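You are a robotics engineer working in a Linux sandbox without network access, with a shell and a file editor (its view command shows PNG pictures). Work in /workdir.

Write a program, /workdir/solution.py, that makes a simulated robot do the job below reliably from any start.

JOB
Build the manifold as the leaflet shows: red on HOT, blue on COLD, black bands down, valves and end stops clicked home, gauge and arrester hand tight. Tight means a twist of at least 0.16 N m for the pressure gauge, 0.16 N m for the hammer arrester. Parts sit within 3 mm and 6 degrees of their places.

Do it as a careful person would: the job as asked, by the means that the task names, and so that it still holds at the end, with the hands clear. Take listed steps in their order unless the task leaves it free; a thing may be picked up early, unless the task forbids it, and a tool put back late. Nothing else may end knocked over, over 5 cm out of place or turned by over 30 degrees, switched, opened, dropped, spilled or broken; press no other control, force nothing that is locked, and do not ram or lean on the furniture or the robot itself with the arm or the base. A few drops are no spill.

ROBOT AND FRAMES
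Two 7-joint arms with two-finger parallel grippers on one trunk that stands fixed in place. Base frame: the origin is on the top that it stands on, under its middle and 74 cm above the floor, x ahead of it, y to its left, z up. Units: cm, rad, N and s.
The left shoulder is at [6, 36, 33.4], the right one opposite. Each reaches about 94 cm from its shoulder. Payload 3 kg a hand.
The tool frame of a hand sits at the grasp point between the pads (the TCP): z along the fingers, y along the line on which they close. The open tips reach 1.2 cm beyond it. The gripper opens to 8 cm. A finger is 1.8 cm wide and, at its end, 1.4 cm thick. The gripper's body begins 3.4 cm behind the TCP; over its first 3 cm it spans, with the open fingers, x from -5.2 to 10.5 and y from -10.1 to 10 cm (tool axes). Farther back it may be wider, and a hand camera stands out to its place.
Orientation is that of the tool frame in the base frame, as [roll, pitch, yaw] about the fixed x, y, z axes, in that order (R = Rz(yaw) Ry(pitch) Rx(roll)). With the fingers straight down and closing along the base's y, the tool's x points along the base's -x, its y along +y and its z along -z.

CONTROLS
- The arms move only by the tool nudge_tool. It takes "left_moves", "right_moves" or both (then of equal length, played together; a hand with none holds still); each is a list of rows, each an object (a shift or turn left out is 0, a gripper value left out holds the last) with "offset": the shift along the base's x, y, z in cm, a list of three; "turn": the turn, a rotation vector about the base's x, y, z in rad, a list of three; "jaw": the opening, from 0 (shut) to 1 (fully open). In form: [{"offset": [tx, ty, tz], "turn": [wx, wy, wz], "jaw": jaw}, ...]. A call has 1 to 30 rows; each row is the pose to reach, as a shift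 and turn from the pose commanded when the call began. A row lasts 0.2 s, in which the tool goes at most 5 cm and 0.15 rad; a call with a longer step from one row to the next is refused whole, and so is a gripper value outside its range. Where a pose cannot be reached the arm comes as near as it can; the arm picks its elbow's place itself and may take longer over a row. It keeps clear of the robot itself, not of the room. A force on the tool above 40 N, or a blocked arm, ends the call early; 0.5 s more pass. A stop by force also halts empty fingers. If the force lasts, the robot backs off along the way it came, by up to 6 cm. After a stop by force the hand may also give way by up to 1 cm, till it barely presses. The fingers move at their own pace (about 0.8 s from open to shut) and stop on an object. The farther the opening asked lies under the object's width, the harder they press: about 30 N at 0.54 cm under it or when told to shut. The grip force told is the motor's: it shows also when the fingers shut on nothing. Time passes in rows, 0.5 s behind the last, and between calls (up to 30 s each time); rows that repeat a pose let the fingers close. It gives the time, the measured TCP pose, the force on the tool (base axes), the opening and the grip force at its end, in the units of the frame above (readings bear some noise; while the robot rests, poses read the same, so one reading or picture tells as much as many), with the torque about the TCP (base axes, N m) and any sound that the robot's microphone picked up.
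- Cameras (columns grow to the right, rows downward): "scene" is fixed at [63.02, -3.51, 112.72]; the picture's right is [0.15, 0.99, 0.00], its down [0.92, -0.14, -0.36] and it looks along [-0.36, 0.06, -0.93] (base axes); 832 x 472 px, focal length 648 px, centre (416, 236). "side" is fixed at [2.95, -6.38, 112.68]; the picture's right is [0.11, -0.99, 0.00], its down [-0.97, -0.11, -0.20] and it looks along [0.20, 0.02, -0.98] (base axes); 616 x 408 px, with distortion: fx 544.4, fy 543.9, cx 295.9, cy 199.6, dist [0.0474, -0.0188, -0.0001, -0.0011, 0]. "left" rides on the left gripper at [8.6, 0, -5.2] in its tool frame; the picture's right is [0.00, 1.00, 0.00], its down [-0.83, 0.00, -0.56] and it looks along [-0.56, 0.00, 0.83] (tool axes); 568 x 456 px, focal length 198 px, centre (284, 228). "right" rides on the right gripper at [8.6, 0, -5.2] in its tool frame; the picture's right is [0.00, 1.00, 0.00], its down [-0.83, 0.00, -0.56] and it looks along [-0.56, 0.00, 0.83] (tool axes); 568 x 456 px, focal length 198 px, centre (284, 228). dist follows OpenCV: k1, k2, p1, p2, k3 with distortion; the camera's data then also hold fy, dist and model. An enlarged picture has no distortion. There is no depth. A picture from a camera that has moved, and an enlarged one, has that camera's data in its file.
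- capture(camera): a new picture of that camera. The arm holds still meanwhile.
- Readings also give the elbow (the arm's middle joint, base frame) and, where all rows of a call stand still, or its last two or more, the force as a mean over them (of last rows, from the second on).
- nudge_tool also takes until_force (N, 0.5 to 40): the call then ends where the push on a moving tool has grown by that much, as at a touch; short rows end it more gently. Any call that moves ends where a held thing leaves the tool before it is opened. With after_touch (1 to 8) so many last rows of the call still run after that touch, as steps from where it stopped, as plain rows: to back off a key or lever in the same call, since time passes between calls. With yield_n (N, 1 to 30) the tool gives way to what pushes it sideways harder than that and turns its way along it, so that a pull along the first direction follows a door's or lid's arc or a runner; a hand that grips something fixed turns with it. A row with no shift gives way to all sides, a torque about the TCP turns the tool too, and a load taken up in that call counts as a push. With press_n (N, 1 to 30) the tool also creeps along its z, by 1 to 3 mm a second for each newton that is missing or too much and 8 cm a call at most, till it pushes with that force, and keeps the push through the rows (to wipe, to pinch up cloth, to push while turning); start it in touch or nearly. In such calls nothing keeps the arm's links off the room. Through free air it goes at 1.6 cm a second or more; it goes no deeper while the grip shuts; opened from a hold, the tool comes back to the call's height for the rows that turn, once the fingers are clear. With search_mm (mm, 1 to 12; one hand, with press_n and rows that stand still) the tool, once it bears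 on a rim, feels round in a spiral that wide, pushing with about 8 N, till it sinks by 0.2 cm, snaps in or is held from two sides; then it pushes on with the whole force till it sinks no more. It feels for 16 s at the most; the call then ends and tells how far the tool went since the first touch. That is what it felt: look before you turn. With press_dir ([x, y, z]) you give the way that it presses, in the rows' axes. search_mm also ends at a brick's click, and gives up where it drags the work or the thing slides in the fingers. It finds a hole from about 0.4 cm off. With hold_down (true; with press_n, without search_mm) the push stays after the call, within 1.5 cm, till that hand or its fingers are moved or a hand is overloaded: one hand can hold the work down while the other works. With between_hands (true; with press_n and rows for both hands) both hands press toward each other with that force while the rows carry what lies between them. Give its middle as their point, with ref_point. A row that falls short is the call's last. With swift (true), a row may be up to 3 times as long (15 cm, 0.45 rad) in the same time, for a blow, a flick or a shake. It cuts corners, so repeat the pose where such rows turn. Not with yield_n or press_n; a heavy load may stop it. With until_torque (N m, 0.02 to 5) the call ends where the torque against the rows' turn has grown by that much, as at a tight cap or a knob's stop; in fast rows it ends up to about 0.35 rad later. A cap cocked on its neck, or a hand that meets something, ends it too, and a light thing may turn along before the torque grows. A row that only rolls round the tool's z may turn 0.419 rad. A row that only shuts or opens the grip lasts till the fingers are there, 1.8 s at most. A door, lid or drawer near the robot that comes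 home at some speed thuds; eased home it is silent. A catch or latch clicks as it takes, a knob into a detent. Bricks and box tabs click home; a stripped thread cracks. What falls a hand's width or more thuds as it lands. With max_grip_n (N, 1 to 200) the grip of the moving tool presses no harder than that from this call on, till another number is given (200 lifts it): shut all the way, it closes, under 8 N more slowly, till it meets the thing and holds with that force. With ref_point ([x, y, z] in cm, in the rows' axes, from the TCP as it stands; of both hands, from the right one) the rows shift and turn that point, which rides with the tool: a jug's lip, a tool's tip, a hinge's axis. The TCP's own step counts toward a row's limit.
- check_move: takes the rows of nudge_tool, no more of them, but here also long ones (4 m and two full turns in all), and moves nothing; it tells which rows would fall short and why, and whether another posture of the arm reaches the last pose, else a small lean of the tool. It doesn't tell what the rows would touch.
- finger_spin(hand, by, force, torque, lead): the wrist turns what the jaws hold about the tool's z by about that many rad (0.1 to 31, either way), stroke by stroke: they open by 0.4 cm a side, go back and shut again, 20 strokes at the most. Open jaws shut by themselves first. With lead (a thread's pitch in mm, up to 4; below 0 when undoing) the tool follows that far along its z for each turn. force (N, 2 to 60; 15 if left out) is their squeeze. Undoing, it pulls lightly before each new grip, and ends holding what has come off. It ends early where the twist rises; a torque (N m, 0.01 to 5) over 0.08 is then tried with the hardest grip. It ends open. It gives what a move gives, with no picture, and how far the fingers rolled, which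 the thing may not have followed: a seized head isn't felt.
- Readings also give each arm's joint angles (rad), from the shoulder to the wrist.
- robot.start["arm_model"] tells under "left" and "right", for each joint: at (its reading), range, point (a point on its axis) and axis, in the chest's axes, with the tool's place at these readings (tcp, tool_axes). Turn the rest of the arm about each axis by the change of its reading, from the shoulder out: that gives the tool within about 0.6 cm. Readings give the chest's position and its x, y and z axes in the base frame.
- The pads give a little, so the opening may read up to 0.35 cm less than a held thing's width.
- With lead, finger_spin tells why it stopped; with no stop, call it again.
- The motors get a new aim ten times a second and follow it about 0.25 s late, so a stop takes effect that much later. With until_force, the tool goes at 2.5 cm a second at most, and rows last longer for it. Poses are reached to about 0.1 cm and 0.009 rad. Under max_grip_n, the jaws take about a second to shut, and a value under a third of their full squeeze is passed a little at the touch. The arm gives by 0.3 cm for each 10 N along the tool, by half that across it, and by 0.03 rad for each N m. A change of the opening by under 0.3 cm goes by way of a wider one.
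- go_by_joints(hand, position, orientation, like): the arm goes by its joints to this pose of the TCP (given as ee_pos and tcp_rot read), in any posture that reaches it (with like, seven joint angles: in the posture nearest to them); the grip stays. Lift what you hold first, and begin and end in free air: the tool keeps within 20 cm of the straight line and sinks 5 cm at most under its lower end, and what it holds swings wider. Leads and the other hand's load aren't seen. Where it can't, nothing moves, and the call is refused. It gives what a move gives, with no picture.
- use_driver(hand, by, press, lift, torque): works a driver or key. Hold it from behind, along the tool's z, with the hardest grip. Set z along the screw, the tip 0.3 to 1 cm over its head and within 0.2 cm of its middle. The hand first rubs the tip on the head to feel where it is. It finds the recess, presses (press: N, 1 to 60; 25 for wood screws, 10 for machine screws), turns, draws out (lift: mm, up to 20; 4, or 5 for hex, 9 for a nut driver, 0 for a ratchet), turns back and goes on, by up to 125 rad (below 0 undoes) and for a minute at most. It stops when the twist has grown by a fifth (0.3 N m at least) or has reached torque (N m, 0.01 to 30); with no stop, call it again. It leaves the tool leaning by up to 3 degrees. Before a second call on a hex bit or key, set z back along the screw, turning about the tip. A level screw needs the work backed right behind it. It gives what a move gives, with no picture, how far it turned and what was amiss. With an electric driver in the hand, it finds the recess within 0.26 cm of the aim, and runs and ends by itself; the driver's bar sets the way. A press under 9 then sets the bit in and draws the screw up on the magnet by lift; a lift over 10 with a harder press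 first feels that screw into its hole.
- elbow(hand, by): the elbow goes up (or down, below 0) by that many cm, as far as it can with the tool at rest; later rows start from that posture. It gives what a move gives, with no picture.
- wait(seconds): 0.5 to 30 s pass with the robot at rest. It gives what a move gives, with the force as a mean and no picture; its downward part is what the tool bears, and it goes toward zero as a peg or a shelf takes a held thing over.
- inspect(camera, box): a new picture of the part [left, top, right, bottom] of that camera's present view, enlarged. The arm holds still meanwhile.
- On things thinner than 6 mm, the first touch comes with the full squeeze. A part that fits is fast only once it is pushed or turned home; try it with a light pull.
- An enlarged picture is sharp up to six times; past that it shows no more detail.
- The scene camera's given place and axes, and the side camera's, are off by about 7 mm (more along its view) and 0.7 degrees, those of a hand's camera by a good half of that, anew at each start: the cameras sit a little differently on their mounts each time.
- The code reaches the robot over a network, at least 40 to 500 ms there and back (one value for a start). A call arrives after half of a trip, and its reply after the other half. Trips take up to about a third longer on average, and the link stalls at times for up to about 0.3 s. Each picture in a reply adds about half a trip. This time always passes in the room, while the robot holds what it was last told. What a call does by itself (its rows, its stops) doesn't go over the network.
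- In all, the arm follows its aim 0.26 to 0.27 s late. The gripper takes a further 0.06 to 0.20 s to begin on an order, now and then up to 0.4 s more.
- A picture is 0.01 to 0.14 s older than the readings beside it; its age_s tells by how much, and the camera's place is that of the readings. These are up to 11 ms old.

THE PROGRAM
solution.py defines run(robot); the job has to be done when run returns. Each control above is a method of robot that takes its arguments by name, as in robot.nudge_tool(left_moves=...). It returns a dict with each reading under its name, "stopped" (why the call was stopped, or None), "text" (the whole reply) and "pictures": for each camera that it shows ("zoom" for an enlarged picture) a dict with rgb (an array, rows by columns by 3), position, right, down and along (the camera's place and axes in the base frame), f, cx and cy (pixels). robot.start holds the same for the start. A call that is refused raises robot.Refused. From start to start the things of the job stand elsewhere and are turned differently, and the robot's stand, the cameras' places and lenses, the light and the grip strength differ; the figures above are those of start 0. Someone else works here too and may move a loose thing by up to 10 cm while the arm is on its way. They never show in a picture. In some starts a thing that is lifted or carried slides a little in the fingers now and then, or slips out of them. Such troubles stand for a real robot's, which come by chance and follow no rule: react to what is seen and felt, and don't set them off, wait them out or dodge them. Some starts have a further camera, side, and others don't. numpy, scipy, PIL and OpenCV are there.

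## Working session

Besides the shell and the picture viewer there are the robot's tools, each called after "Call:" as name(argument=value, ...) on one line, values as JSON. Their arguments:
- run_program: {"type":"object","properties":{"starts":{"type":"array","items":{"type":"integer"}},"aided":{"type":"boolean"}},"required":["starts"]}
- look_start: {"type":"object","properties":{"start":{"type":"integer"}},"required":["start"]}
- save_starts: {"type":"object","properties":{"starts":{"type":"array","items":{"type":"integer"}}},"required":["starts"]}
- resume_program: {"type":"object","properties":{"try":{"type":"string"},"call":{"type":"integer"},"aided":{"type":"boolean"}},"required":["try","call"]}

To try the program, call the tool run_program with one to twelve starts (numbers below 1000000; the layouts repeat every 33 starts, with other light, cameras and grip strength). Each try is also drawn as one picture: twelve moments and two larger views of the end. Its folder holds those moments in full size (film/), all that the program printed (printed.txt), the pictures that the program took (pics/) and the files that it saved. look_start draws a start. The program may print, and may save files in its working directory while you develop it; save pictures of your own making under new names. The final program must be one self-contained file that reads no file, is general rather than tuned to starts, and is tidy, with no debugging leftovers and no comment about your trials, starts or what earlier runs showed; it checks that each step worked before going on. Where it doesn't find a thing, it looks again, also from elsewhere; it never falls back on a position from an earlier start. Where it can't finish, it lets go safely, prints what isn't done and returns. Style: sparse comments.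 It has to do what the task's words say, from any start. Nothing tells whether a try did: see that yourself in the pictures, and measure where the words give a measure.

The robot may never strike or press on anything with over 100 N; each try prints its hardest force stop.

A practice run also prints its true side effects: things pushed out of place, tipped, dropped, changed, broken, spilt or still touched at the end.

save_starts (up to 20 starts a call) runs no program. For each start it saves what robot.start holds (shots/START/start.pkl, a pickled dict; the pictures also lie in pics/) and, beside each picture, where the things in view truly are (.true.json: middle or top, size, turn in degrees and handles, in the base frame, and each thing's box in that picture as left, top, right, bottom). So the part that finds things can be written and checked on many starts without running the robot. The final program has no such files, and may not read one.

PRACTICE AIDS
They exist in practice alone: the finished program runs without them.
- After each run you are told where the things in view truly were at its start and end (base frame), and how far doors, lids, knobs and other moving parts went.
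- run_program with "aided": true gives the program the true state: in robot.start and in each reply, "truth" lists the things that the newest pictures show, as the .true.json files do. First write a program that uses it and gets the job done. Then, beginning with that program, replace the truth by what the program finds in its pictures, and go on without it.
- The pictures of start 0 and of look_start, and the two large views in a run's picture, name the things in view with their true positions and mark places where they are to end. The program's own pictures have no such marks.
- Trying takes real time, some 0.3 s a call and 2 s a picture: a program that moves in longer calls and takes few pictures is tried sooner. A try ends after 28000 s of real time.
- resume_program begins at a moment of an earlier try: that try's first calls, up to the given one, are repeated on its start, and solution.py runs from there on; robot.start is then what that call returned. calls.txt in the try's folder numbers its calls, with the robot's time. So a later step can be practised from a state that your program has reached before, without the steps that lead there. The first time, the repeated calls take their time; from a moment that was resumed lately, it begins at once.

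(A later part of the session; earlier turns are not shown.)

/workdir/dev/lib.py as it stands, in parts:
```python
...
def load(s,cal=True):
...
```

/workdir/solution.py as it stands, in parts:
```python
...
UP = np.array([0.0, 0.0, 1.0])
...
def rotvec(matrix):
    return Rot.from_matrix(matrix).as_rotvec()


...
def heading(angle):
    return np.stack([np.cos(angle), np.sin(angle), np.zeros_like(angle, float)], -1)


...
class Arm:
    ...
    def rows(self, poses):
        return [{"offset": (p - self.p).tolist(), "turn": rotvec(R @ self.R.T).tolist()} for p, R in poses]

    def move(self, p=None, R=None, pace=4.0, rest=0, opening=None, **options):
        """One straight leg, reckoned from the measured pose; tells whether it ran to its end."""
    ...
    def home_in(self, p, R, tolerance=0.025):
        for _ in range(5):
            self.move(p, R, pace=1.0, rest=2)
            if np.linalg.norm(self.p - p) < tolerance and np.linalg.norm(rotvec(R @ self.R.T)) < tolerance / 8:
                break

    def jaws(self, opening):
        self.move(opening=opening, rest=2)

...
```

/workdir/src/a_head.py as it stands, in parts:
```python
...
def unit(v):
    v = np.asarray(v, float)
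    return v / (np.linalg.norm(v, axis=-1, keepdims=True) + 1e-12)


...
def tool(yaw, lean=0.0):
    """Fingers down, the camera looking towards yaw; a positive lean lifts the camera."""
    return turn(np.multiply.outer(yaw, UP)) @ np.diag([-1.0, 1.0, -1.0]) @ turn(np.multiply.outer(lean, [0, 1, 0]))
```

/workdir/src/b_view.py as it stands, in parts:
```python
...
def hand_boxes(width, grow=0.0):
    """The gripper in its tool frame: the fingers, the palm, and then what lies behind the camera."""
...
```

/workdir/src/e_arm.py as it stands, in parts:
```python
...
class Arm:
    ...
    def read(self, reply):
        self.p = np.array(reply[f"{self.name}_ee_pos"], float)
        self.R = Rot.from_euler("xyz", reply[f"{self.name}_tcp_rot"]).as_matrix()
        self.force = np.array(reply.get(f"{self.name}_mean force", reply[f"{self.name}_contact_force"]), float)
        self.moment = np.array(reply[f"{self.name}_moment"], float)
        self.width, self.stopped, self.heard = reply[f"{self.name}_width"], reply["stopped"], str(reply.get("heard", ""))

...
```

```bash
cd /workdir; python3 - <<'E'
exec(open('dev/lib.py').read())
import re
for az,lean,g,jaw,t in pickle.load(open('runs/022_start23/probe.pkl','rb')):
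    if t is None: print(az,lean,g,jaw,'all'); continue
    k=int(re.search(r'\(row (\d+)',t).group(1)); why=re.search(r'\(row \d+: ([^;(]*)',t).group(1); d=17-.25*(k-3)
    R=tool(g,lean); P=[np.array([d,0,3.])+h@R.T for h in hand_boxes(8*jaw)]
    def near(pts): 
        i=np.hypot(pts[:,0],pts[:,1]).argmin(); return '%.1f@%.0f'%(np.hypot(*pts[i,:2]),pts[i,2])
    fl=np.array([d,0,3.])-20.7*R[:,2]-[0,0,33.4]; out=unit(fl*[1,1,0]); out=unit(out-(out@R[:,2])*R[:,2])
    if az==0 or g in(0,.7,-.7): print(az,lean,g,jaw,d,why[:22],'| fing',near(np.r_[P[0],P[2]]),'palm',near(P[4]),'cam',near(P[6]),'wr %.1f'%np.linalg.norm(fl-8.8*out))
E
```

```text
0 0.6 0 1.0 15.25 joint 4 at its end  | fing 14.4@3 palm 18.7@7 cam 8.4@12 wr 21.4
0 0.6 0.35 1.0 15.25 the arm would meet the | fing 12.9@3 palm 15.5@7 cam 8.2@12 wr 21.0
0 0.6 0.7 0.45 14.25 the arm would meet the | fing 11.2@3 palm 11.3@7 cam 8.5@12 wr 19.1
0 0.6 0.7 1.0 14.25 the arm would meet the | fing 10.2@3 palm 11.3@7 cam 8.5@12 wr 19.1
0 0.6 -0.35 1.0 15.25 the arm would meet the | fing 12.9@3 palm 15.5@7 cam 8.2@12 wr 21.0
0 0.6 -0.7 0.45 14.75 the arm would meet the | fing 11.7@3 palm 11.6@7 cam 9.0@12 wr 19.5
0 0.6 -0.7 1.0 14.75 the arm would meet the | fing 10.7@3 palm 11.6@7 cam 9.0@12 wr 19.5
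0 0.75 0 1.0 13.75 the arm would meet the | fing 12.9@3 palm 17.9@7 cam 8.3@13 wr 23.3
0 0.75 0.35 1.0 14.0 the arm would meet the | fing 11.7@3 palm 15.1@7 cam 8.2@13 wr 23.2
0 0.75 0.7 0.45 13.75 the arm would meet the | fing 10.7@3 palm 11.5@7 cam 8.8@13 wr 21.9
0 0.75 0.7 1.0 13.75 the arm would meet the | fing 9.7@3 palm 11.5@7 cam 8.8@13 wr 21.9
0 0.75 -0.35 1.0 14.0 the arm would meet the | fing 11.7@3 palm 15.1@7 cam 8.2@13 wr 23.2
0 0.75 -0.7 0.45 13.5 the arm would meet the | fing 10.4@3 palm 11.4@7 cam 8.5@13 wr 21.6
0 0.75 -0.7 1.0 13.5 the arm would meet the | fing 9.4@3 palm 11.4@7 cam 8.5@13 wr 21.6
0 0.9 0 1.0 12.25 the arm would meet the | fing 11.5@3 palm 17.2@7 cam 8.4@14 wr 25.3
0 0.9 0.35 1.0 12.5 the arm would meet the | fing 10.2@3 palm 14.5@7 cam 8.1@14 wr 25.2
0 0.9 0.7 0.45 14.0 the arm would meet the | fing 10.9@3 palm 12.3@7 cam 10.0@14 wr 25.4
0 0.9 0.7 1.0 14.0 the arm would meet the | fing 9.9@3 palm 12.3@7 cam 10.0@14 wr 25.4
0 0.9 -0.35 1.0 12.25 the arm would meet the | fing 10.0@3 palm 14.4@7 cam 7.9@14 wr 25.0
0 0.9 -0.7 0.45 13.5 the arm would meet the | fing 10.4@3 palm 11.9@7 cam 9.5@14 wr 25.0
0 0.9 -0.7 1.0 13.5 the arm would meet the | fing 9.4@3 palm 11.9@7 cam 9.5@14 wr 25.0
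0 1.05 0 1.0 10.75 the arm would meet the | fing 10.1@3 palm 16.4@6 cam 8.5@14 wr 27.3
0 1.05 0.35 1.0 12.25 the arm would meet the | fing 10.0@3 palm 14.9@6 cam 9.4@14 wr 28.4
0 1.05 0.7 0.45 14.25 the arm would meet the | fing 11.1@3 palm 13.0@6 cam 11.4@14 wr 29.0
0 1.05 0.7 1.0 14.25 the arm would meet the | fing 10.1@3 palm 13.0@6 cam 11.4@14 wr 29.0
0 1.05 -0.35 1.0 12.0 the arm would meet the | fing 9.8@3 palm 14.7@6 cam 9.2@14 wr 28.1
0 1.05 -0.7 0.45 13.75 the arm would meet the | fing 10.7@3 palm 12.6@6 cam 10.9@14 wr 28.6
0 1.05 -0.7 1.0 13.75 the arm would meet the | fing 9.7@3 palm 12.6@6 cam 10.9@14 wr 28.6
0.6 0.6 0 1.0 15.25 the arm would meet the | fing 14.4@3 palm 18.7@7 cam 8.4@12 wr 21.4
0.6 0.6 0.7 1.0 14.5 the arm would meet the | fing 10.4@3 palm 11.5@7 cam 8.8@12 wr 19.3
0.6 0.6 -0.7 1.0 14.75 the arm would meet the | fing 10.7@3 palm 11.6@7 cam 9.0@12 wr 19.5
0.6 0.75 0 1.0 14.0 the arm would meet the | fing 13.1@3 palm 18.1@7 cam 8.6@13 wr 23.6
0.6 0.75 0.7 1.0 14.0 the arm would meet the | fing 9.9@3 palm 11.7@7 cam 9.0@13 wr 22.1
0.6 0.75 -0.7 1.0 13.75 the arm would meet the | fing 9.7@3 palm 11.5@7 cam 8.8@13 wr 21.9
0.6 0.9 0 1.0 12.5 the arm would meet the | fing 11.7@3 palm 17.4@7 cam 8.6@14 wr 25.6
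0.6 0.9 0.7 1.0 14.0 the arm would meet the | fing 9.9@3 palm 12.3@7 cam 10.0@14 wr 25.4
0.6 0.9 -0.7 1.0 14.0 the arm would meet the | fing 9.9@3 palm 12.3@7 cam 10.0@14 wr 25.4
0.6 1.05 0 1.0 11.0 the arm would meet the | fing 10.3@3 palm 16.6@6 cam 8.7@14 wr 27.6
0.6 1.05 0.7 1.0 14.25 the arm would meet the | fing 10.1@3 palm 13.0@6 cam 11.4@14 wr 29.0
0.6 1.05 -0.7 1.0 14.25 the arm would meet the | fing 10.1@3 palm 13.0@6 cam 11.4@14 wr 29.0
-0.3 0.6 0 1.0 15.0 joint 4 at its end  | fing 14.2@3 palm 18.5@7 cam 8.2@12 wr 21.1
-0.3 0.6 0.7 1.0 14.0 the arm would meet the | fing 10.0@3 palm 11.1@7 cam 8.3@12 wr 18.9
-0.3 0.6 -0.7 1.0 14.5 the arm would meet the | fing 10.4@3 palm 11.5@7 cam 8.8@12 wr 19.3
-0.3 0.75 0 1.0 13.5 the arm would meet the | fing 12.7@3 palm 17.7@7 cam 8.1@13 wr 23.1
-0.3 0.75 0.7 1.0 13.75 the arm would meet the | fing 9.7@3 palm 11.5@7 cam 8.8@13 wr 21.9
-0.3 0.75 -0.7 1.0 13.5 the arm would meet the | fing 9.4@3 palm 11.4@7 cam 8.5@13 wr 21.6
-0.3 0.9 0 1.0 12.0 the arm would meet the | fing 11.2@3 palm 17.0@7 cam 8.1@14 wr 25.1
-0.3 0.9 0.7 1.0 13.75 the arm would meet the | fing 9.7@3 palm 12.1@7 cam 9.7@14 wr 25.2
-0.3 0.9 -0.7 1.0 13.25 the arm would meet the | fing 9.2@3 palm 11.8@7 cam 9.2@14 wr 24.7
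-0.3 1.05 0 1.0 10.75 the arm would meet the | fing 10.1@3 palm 16.4@6 cam 8.5@14 wr 27.3
-0.3 1.05 0.7 1.0 14.0 the arm would meet the | fing 9.9@3 palm 12.8@6 cam 11.1@14 wr 28.8
-0.3 1.05 -0.7 1.0 13.5 the arm would meet the | fing 9.4@3 palm 12.5@6 cam 10.6@14 wr 28.4
```

```bash
cd /workdir; cat src/[a-f]_*.py - > solution.py <<'E'
import re
def run(robot):
    a=Arm(robot,'right')
    a.move(np.array([34,-36,16.]),tool(0,.5))
    for w in (8,3.5):
      a.jaws(w)
      for z in (3.0,2.2):
        for lean,g in ((1.05,.7),(.9,-.5),(.9,-.7),(.8,-.5),(.8,-.7)):
            R=tool(g,lean); ds=np.arange(14.6,11.75,-.1)
            poses=[(a.shoulder*[1,1,0]+heading(0.)*22+UP*7,R)]+[(a.shoulder*[1,1,0]+heading(0.)*d+UP*z,R) for d in ds]
            t=robot.check_move(right_moves=a.rows(poses)).get('right hand would fall short')
            print(w,z,lean,g,t and round(14.6-.1*(int(re.search(r'\(row (\d+)',t).group(1))-3),2),end=' | ')
        print()
    R=tool(-.35,.9)
    a.jaws(8); a.move(np.array([22,-36,9.]),R)
    for d in (13,12.5,12.25,12,11.75,11.5):
        a.home_in(np.array([6+d,-36,5.]),R); print(d,a.p,np.round(rotvec(a.R@R.T),3),a.force,a.stopped)
E
```

```text
(no output)
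```

Call:
run_program(starts=[2], aided=true)

```text
start 2: the program ran to its end; ended at 47 s after 55 calls; force stops 0; side effects: none; picture: runs/023_start2/film.png
truly, at the start (base frame, cm): red riser pipe middle [50.0, -34.5, 4.8], turned -90.0 degrees; blue riser pipe middle [50.0, -27.5, 4.8], turned -90.0 degrees; blue riser pipe middle [50.0, -20.5, 4.8], turned -90.0 degrees; red riser pipe middle [42.5, -34.5, 4.8], turned -90.0 degrees; blue riser pipe middle [42.5, -27.5, 4.8], turned -90.0 degrees; red riser pipe middle [42.5, -20.5, 4.8], turned -90.0 degrees; red stop valve middle [27.1, 40.2, 3.9], turned -124.0 degrees; blue stop valve middle [28.5, 32.0, 3.9], turned -90.0 degrees; blue stop valve middle [28.5, 25.0, 3.9], turned -90.0 degrees; red stop valve middle [35.7, 40.7, 3.9], turned -156.0 degrees; blue stop valve middle [36.0, 32.0, 3.9], turned -90.0 degrees; red stop valve middle [36.0, 25.0, 3.9], turned -90.0 degrees; push-fit end stop middle [27.5, -20.5, 2.2], turned -90.0 degrees; push-fit end stop middle [31.6, -27.9, 2.2], turned -84.0 degrees; push-fit end stop middle [24.2, -33.6, 2.2], turned 24.0 degrees; push-fit end stop middle [36.9, -16.9, 2.2], turned 152.0 degrees
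truly, at the end (base frame, cm): red riser pipe middle [50.0, -34.5, 4.8], turned -90.0 degrees; blue riser pipe middle [50.0, -27.5, 4.8], turned -90.0 degrees; blue riser pipe middle [50.0, -20.5, 4.8], turned -90.0 degrees; red riser pipe middle [42.5, -34.5, 4.8], turned -90.0 degrees; blue riser pipe middle [42.5, -27.5, 4.8], turned -90.0 degrees; red riser pipe middle [42.5, -20.5, 4.8], turned -90.0 degrees; red stop valve middle [27.1, 40.2, 3.9], turned -124.0 degrees; blue stop valve middle [28.5, 32.0, 3.9], turned -90.0 degrees; blue stop valve middle [28.5, 25.0, 3.9], turned -90.0 degrees; red stop valve middle [35.7, 40.7, 3.9], turned -156.0 degrees; blue stop valve middle [36.0, 32.0, 3.9], turned -90.0 degrees; red stop valve middle [36.0, 25.0, 3.9], turned -90.0 degrees; push-fit end stop middle [27.5, -20.5, 2.2], turned -90.0 degrees; push-fit end stop middle [31.6, -27.9, 2.2], turned -84.0 degrees; push-fit end stop middle [24.2, -33.6, 2.2], turned 24.0 degrees; push-fit end stop middle [36.9, -16.9, 2.2], turned 152.0 degrees
8 3.0 1.05 0.7 13.8 | 8 3.0 0.9 -0.5 12.3 | 8 3.0 0.9 -0.7 13.2 | 8 3.0 0.8 -0.5 13.3 | 8 3.0 0.8 -0.7 13.1 | 
8 2.2 1.05 0.7 12.6 | 8 2.2 0.9 -0.5 12.3 | 8 2.2 0.9 -0.7 12.4 | 8 2.2 0.8 -0.5 13.3 | 8 2.2 0.8 -0.7 13.1 | 
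3.5 3.0 1.05 0.7 12.8 | 3.5 3.0 0.9 -0.5 12.3 | 3.5 3.0 0.9 -0.7 12.4 | 3.5 3.0 0.8 -0.5 13.3 | 3.5 3.0 0.8 -0.7 13.1 | 
3.5 2.2 1.05 0.7 None | 3.5 2.2 0.9 -0.5 12.3 | 3.5 2.2 0.9 -0.7 12.4 | 3.5 2.2 0.8 -0.5 13.3 | 3.5 2.2 0.8 -0.7 13.1 | 
13 [ 19.   -36.01   4.99] [0.001 0.001 0.003] [ 0.08  0.03 -0.25] None
12.5 [ 18.53 -35.96   5.08] [ 0.001 -0.     0.003] [-0.27  0.54  0.34] None
12.25 [ 18.21 -35.97   4.96] [ 0.001  0.004 -0.   ] [ 0.06  0.06 -0.3 ] None
12 [ 18.2  -35.97   4.96] [ 0.001  0.004 -0.   ] [ 0.08 -0.12 -0.14] None
11.75 [ 18.2  -35.97   4.96] [ 0.001  0.004 -0.   ] [0.1 0.2 0.7] None
11.5 [ 18.2  -35.97   4.96] [ 0.001  0.004 -0.   ] [-0.8 -1.2  0.9] None
```

```bash
cd /workdir; ls; wc -l src/*
```

```text
alltrue.py
dev
pics
runs
sh.py
shots
solution.py
src
start0
tools_sheet.py
v
   65 src/a_head.py
  122 src/b_view.py
  336 src/c_parts.py
  136 src/d_board.py
  167 src/e_arm.py
  133 src/f_plan.py
  959 total
```

```bash
cd /workdir; cat src/a_head.py src/b_view.py
```

```text
"""Builds the push-fit sink manifold with two arms, guided by the hand cameras. Units: cm, rad, N."""
from dataclasses import dataclass, replace
from functools import cache, cached_property
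from itertools import product

import cv2
import numpy as np
from scipy import ndimage as ndi
from scipy.optimize import least_squares
from scipy.spatial.transform import Rotation as Rot

UP = np.array([0.0, 0.0, 1.0])


def unit(v):
    v = np.asarray(v, float)
    return v / (np.linalg.norm(v, axis=-1, keepdims=True) + 1e-12)


def turn(vector):
    return Rot.from_rotvec(vector).as_matrix()


def rotvec(matrix):
    return Rot.from_matrix(matrix).as_rotvec()


def wrap(angle):
    return (angle + np.pi) % (2 * np.pi) - np.pi


def heading(angle):
    return np.stack([np.cos(angle), np.sin(angle), np.zeros_like(angle, float)], -1)


def bearing(v):
    return np.arctan2(v[..., 1], v[..., 0])


def frame(z, x):
    """Axes with the given z, and x as near the given one as it can be."""
    z = unit(z)
    y = unit(np.cross(z, x))
    return np.stack([np.cross(y, z), y, z], -1)


def swing(a, b):
    """The shortest turn from one direction to another."""
    return turn(unit(np.cross(a, b)) * np.arctan2(np.linalg.norm(np.cross(a, b)), a @ b))


def every(*values):
    """All combinations, as one array for each argument."""
    return [axis.ravel() for axis in np.meshgrid(*values, indexing="ij")]


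def box(low, high, grow=0.0):
    return np.array(list(product(*zip(np.subtract(low, grow), np.add(high, grow)))))


def tool(yaw, lean=0.0):
    """Fingers down, the camera looking towards yaw; a positive lean lifts the camera."""
    return turn(np.multiply.outer(yaw, UP)) @ np.diag([-1.0, 1.0, -1.0]) @ turn(np.multiply.outer(lean, [0, 1, 0]))


# ---------------------------------------------------------------- pictures

LENS_PLACE = np.array([8.6, 0.0, -5.15])
LENS_AXES = frame([-0.563, 0.0, 0.8265], [0.0, 1.0, 0.0])
BRASS, COPPER, RED, BLUE, WHITE, BLACK, PAINT, BORE, WOOD = range(9)


def ramp(x, low, high):
    return np.clip((x - low) / (high - low), 0, 1)


def chroma(rgb):
    log = np.log(np.float32(rgb) + 12)
    return log[..., :2] - log[..., 1:]


def hand_boxes(width, grow=0.0):
    """The gripper in its tool frame: the fingers, the palm, and then what lies behind the camera."""
    half = width / 2
    finger = [box([-0.9, half, -0.8], [0.9, half + 1.4, 1.2], grow), box([-1.05, half, -3.6], [1.05, half + 2.6, -0.8], grow)]
    return [*finger, *(piece * [1, -1, 1] for piece in finger), box([-2.0, -10.3, -5.5], [2.0, 10.3, -3.5], grow),
            box([-3.1, -10.3, -12], [3.1, 10.3, -5.5], grow), box([-5.3, -1.6, -8.5], [10.8, 1.6, -3.4], grow),
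            box([-4.5, -9.5, -24], [4.5, 4.5, -12], grow)]


class Camera:
    """A hand camera: the error of its mount and the colour that it gives bare wood."""

    def __init__(self):
        self.error = np.zeros(6)
        self.wood = np.zeros(2)

    def place(self, p, R, error=None):
        error = self.error if error is None else error
        return p + R @ (LENS_PLACE + LENS_AXES @ error[:3]), R @ LENS_AXES @ turn(error[3:])


class View:
    def __init__(self, camera, p, R, width, picture):
        self.camera, self.p, self.R = camera, p, R
        self.f, self.centre = float(picture["f"]), np.float32([picture["cx"], picture["cy"]])
        self.rgb = cv2.GaussianBlur(np.ascontiguousarray(picture["rgb"], np.uint8), (0, 0), 0.6)
        self.settle()
        self.blind = self.cover([p + hull @ R.T for hull in hand_boxes(width, 0.12)[:5]])

    def settle(self):
        self.eye, self.axes = self.camera.place(self.p, self.R)

    @cached_property
    def light(self):
        """How bright wood is in this picture."""
        pixels = self.rgb[::6, ::6].reshape(-1, 3)
        off = np.linalg.norm(chroma(pixels) - self.camera.wood, axis=1)
        return float(np.median(pixels[off <= max(0.12, np.quantile(off, 0.05)), 1]))

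    def materials(self, rgb):
        """How far each pixel looks like brass, copper, red, blue, white, black, or none of them."""
        a, b = np.moveaxis(chroma(rgb) - np.float32(self.camera.wood), -1, 0)
        light = np.log((np.float32(rgb[..., 1]) + 12) / (self.light + 12))
        red, blue = ramp(a - 2 * np.maximum(b, 0), 0.25, 0.45), ramp(-b, 0.27, 0.42)
        brass = ramp(b, 0.1, 0.27) * ramp(b - a, -0.05, 0.1)
        copper = ramp(a, 0.13, 0.25) * ramp(a - b, -0.05, 0.08) * (1 - red)
        white = ramp(-a - b, 0.1, 0.24) * ramp(light, -0.25, 0.1) * (1 - blue)
        black = ramp(-light - 1.2 * (a + b), 0.4, 0.8) * ramp(-light, 0.1, 0.3) * (1 - blue)
        classes = [brass, copper, red, blue, white, black]
        return np.stack(classes + [np.maximum(1 - sum(classes), 0)], -1)

    def project(self, points):
        local = (points - self.eye.astype(points.dtype)) @ self.axes.astype(points.dtype)
        return self.centre + local[..., :2] * (self.f / np.maximum(local[..., 2:], 0.1))

    def trust(self, points):
        """High where the view is sharp and steep enough to tell what stands there."""
        offset = self.eye - points
        distance = np.linalg.norm(offset, axis=-1)
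        return np.minimum(self.f / distance / 10, 1) ** 2 * ramp(offset[..., 2] / distance, 0.2, 0.6)

    def sees(self, points):
        return self.shows(self.project(points))

    def cells(self, uv):
        return uv[..., 0].astype(int).clip(0, self.rgb.shape[1] - 1), uv[..., 1].astype(int).clip(0, self.rgb.shape[0] - 1)

    def shows(self, uv):
        """Inside the picture and clear of the hand itself."""
        u, v = self.cells(uv)
        return (u > 0) & (v > 0) & (u < self.rgb.shape[1] - 1) & (v < self.rgb.shape[0] - 1) & ~self.blind[v, u]

    def cover(self, hulls):
        mask = np.zeros(self.rgb.shape[:2], np.uint8)
        for hull in hulls:
            if ((hull - self.eye) @ self.axes[:, 2]).min() > 0.5:
                cv2.fillConvexPoly(mask, cv2.convexHull(np.rint(self.project(hull) - 0.5).astype(np.int32)), 1)
        return mask > 0

    def pixels(self, points):
        return sample(self.rgb, self.project(points))

    def colours(self, points):
        return self.materials(self.pixels(points)) * self.sees(points)[..., None]


def sample(image, uv):
    flat = (uv.reshape(-1, 2) - 0.5).astype(np.float32)
    count = len(flat)
    flat = np.resize(flat, (count // 500 + 1, 500, 2))
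    out = cv2.remap(image, flat, None, cv2.INTER_LINEAR, borderMode=cv2.BORDER_REPLICATE)
    return np.float32(out.reshape(flat.size // 2, -1)[:count]).reshape(uv.shape[:-1] + image.shape[2:])


def plane(low, high, step, z):
    x, y = np.meshgrid(np.arange(low[0], high[0], step), np.arange(low[1], high[1], step), indexing="ij")
    return np.stack([x, y, np.full_like(x, z)], -1)


def ring(inner, outer, step):
    x = np.arange(-int(outer / step), int(outer / step) + 1) * step
    r = np.hypot(*np.meshgrid(x, x))
    kernel = ((r >= inner) & (r <= outer)).astype(np.float32)
    return kernel / kernel.sum()
```

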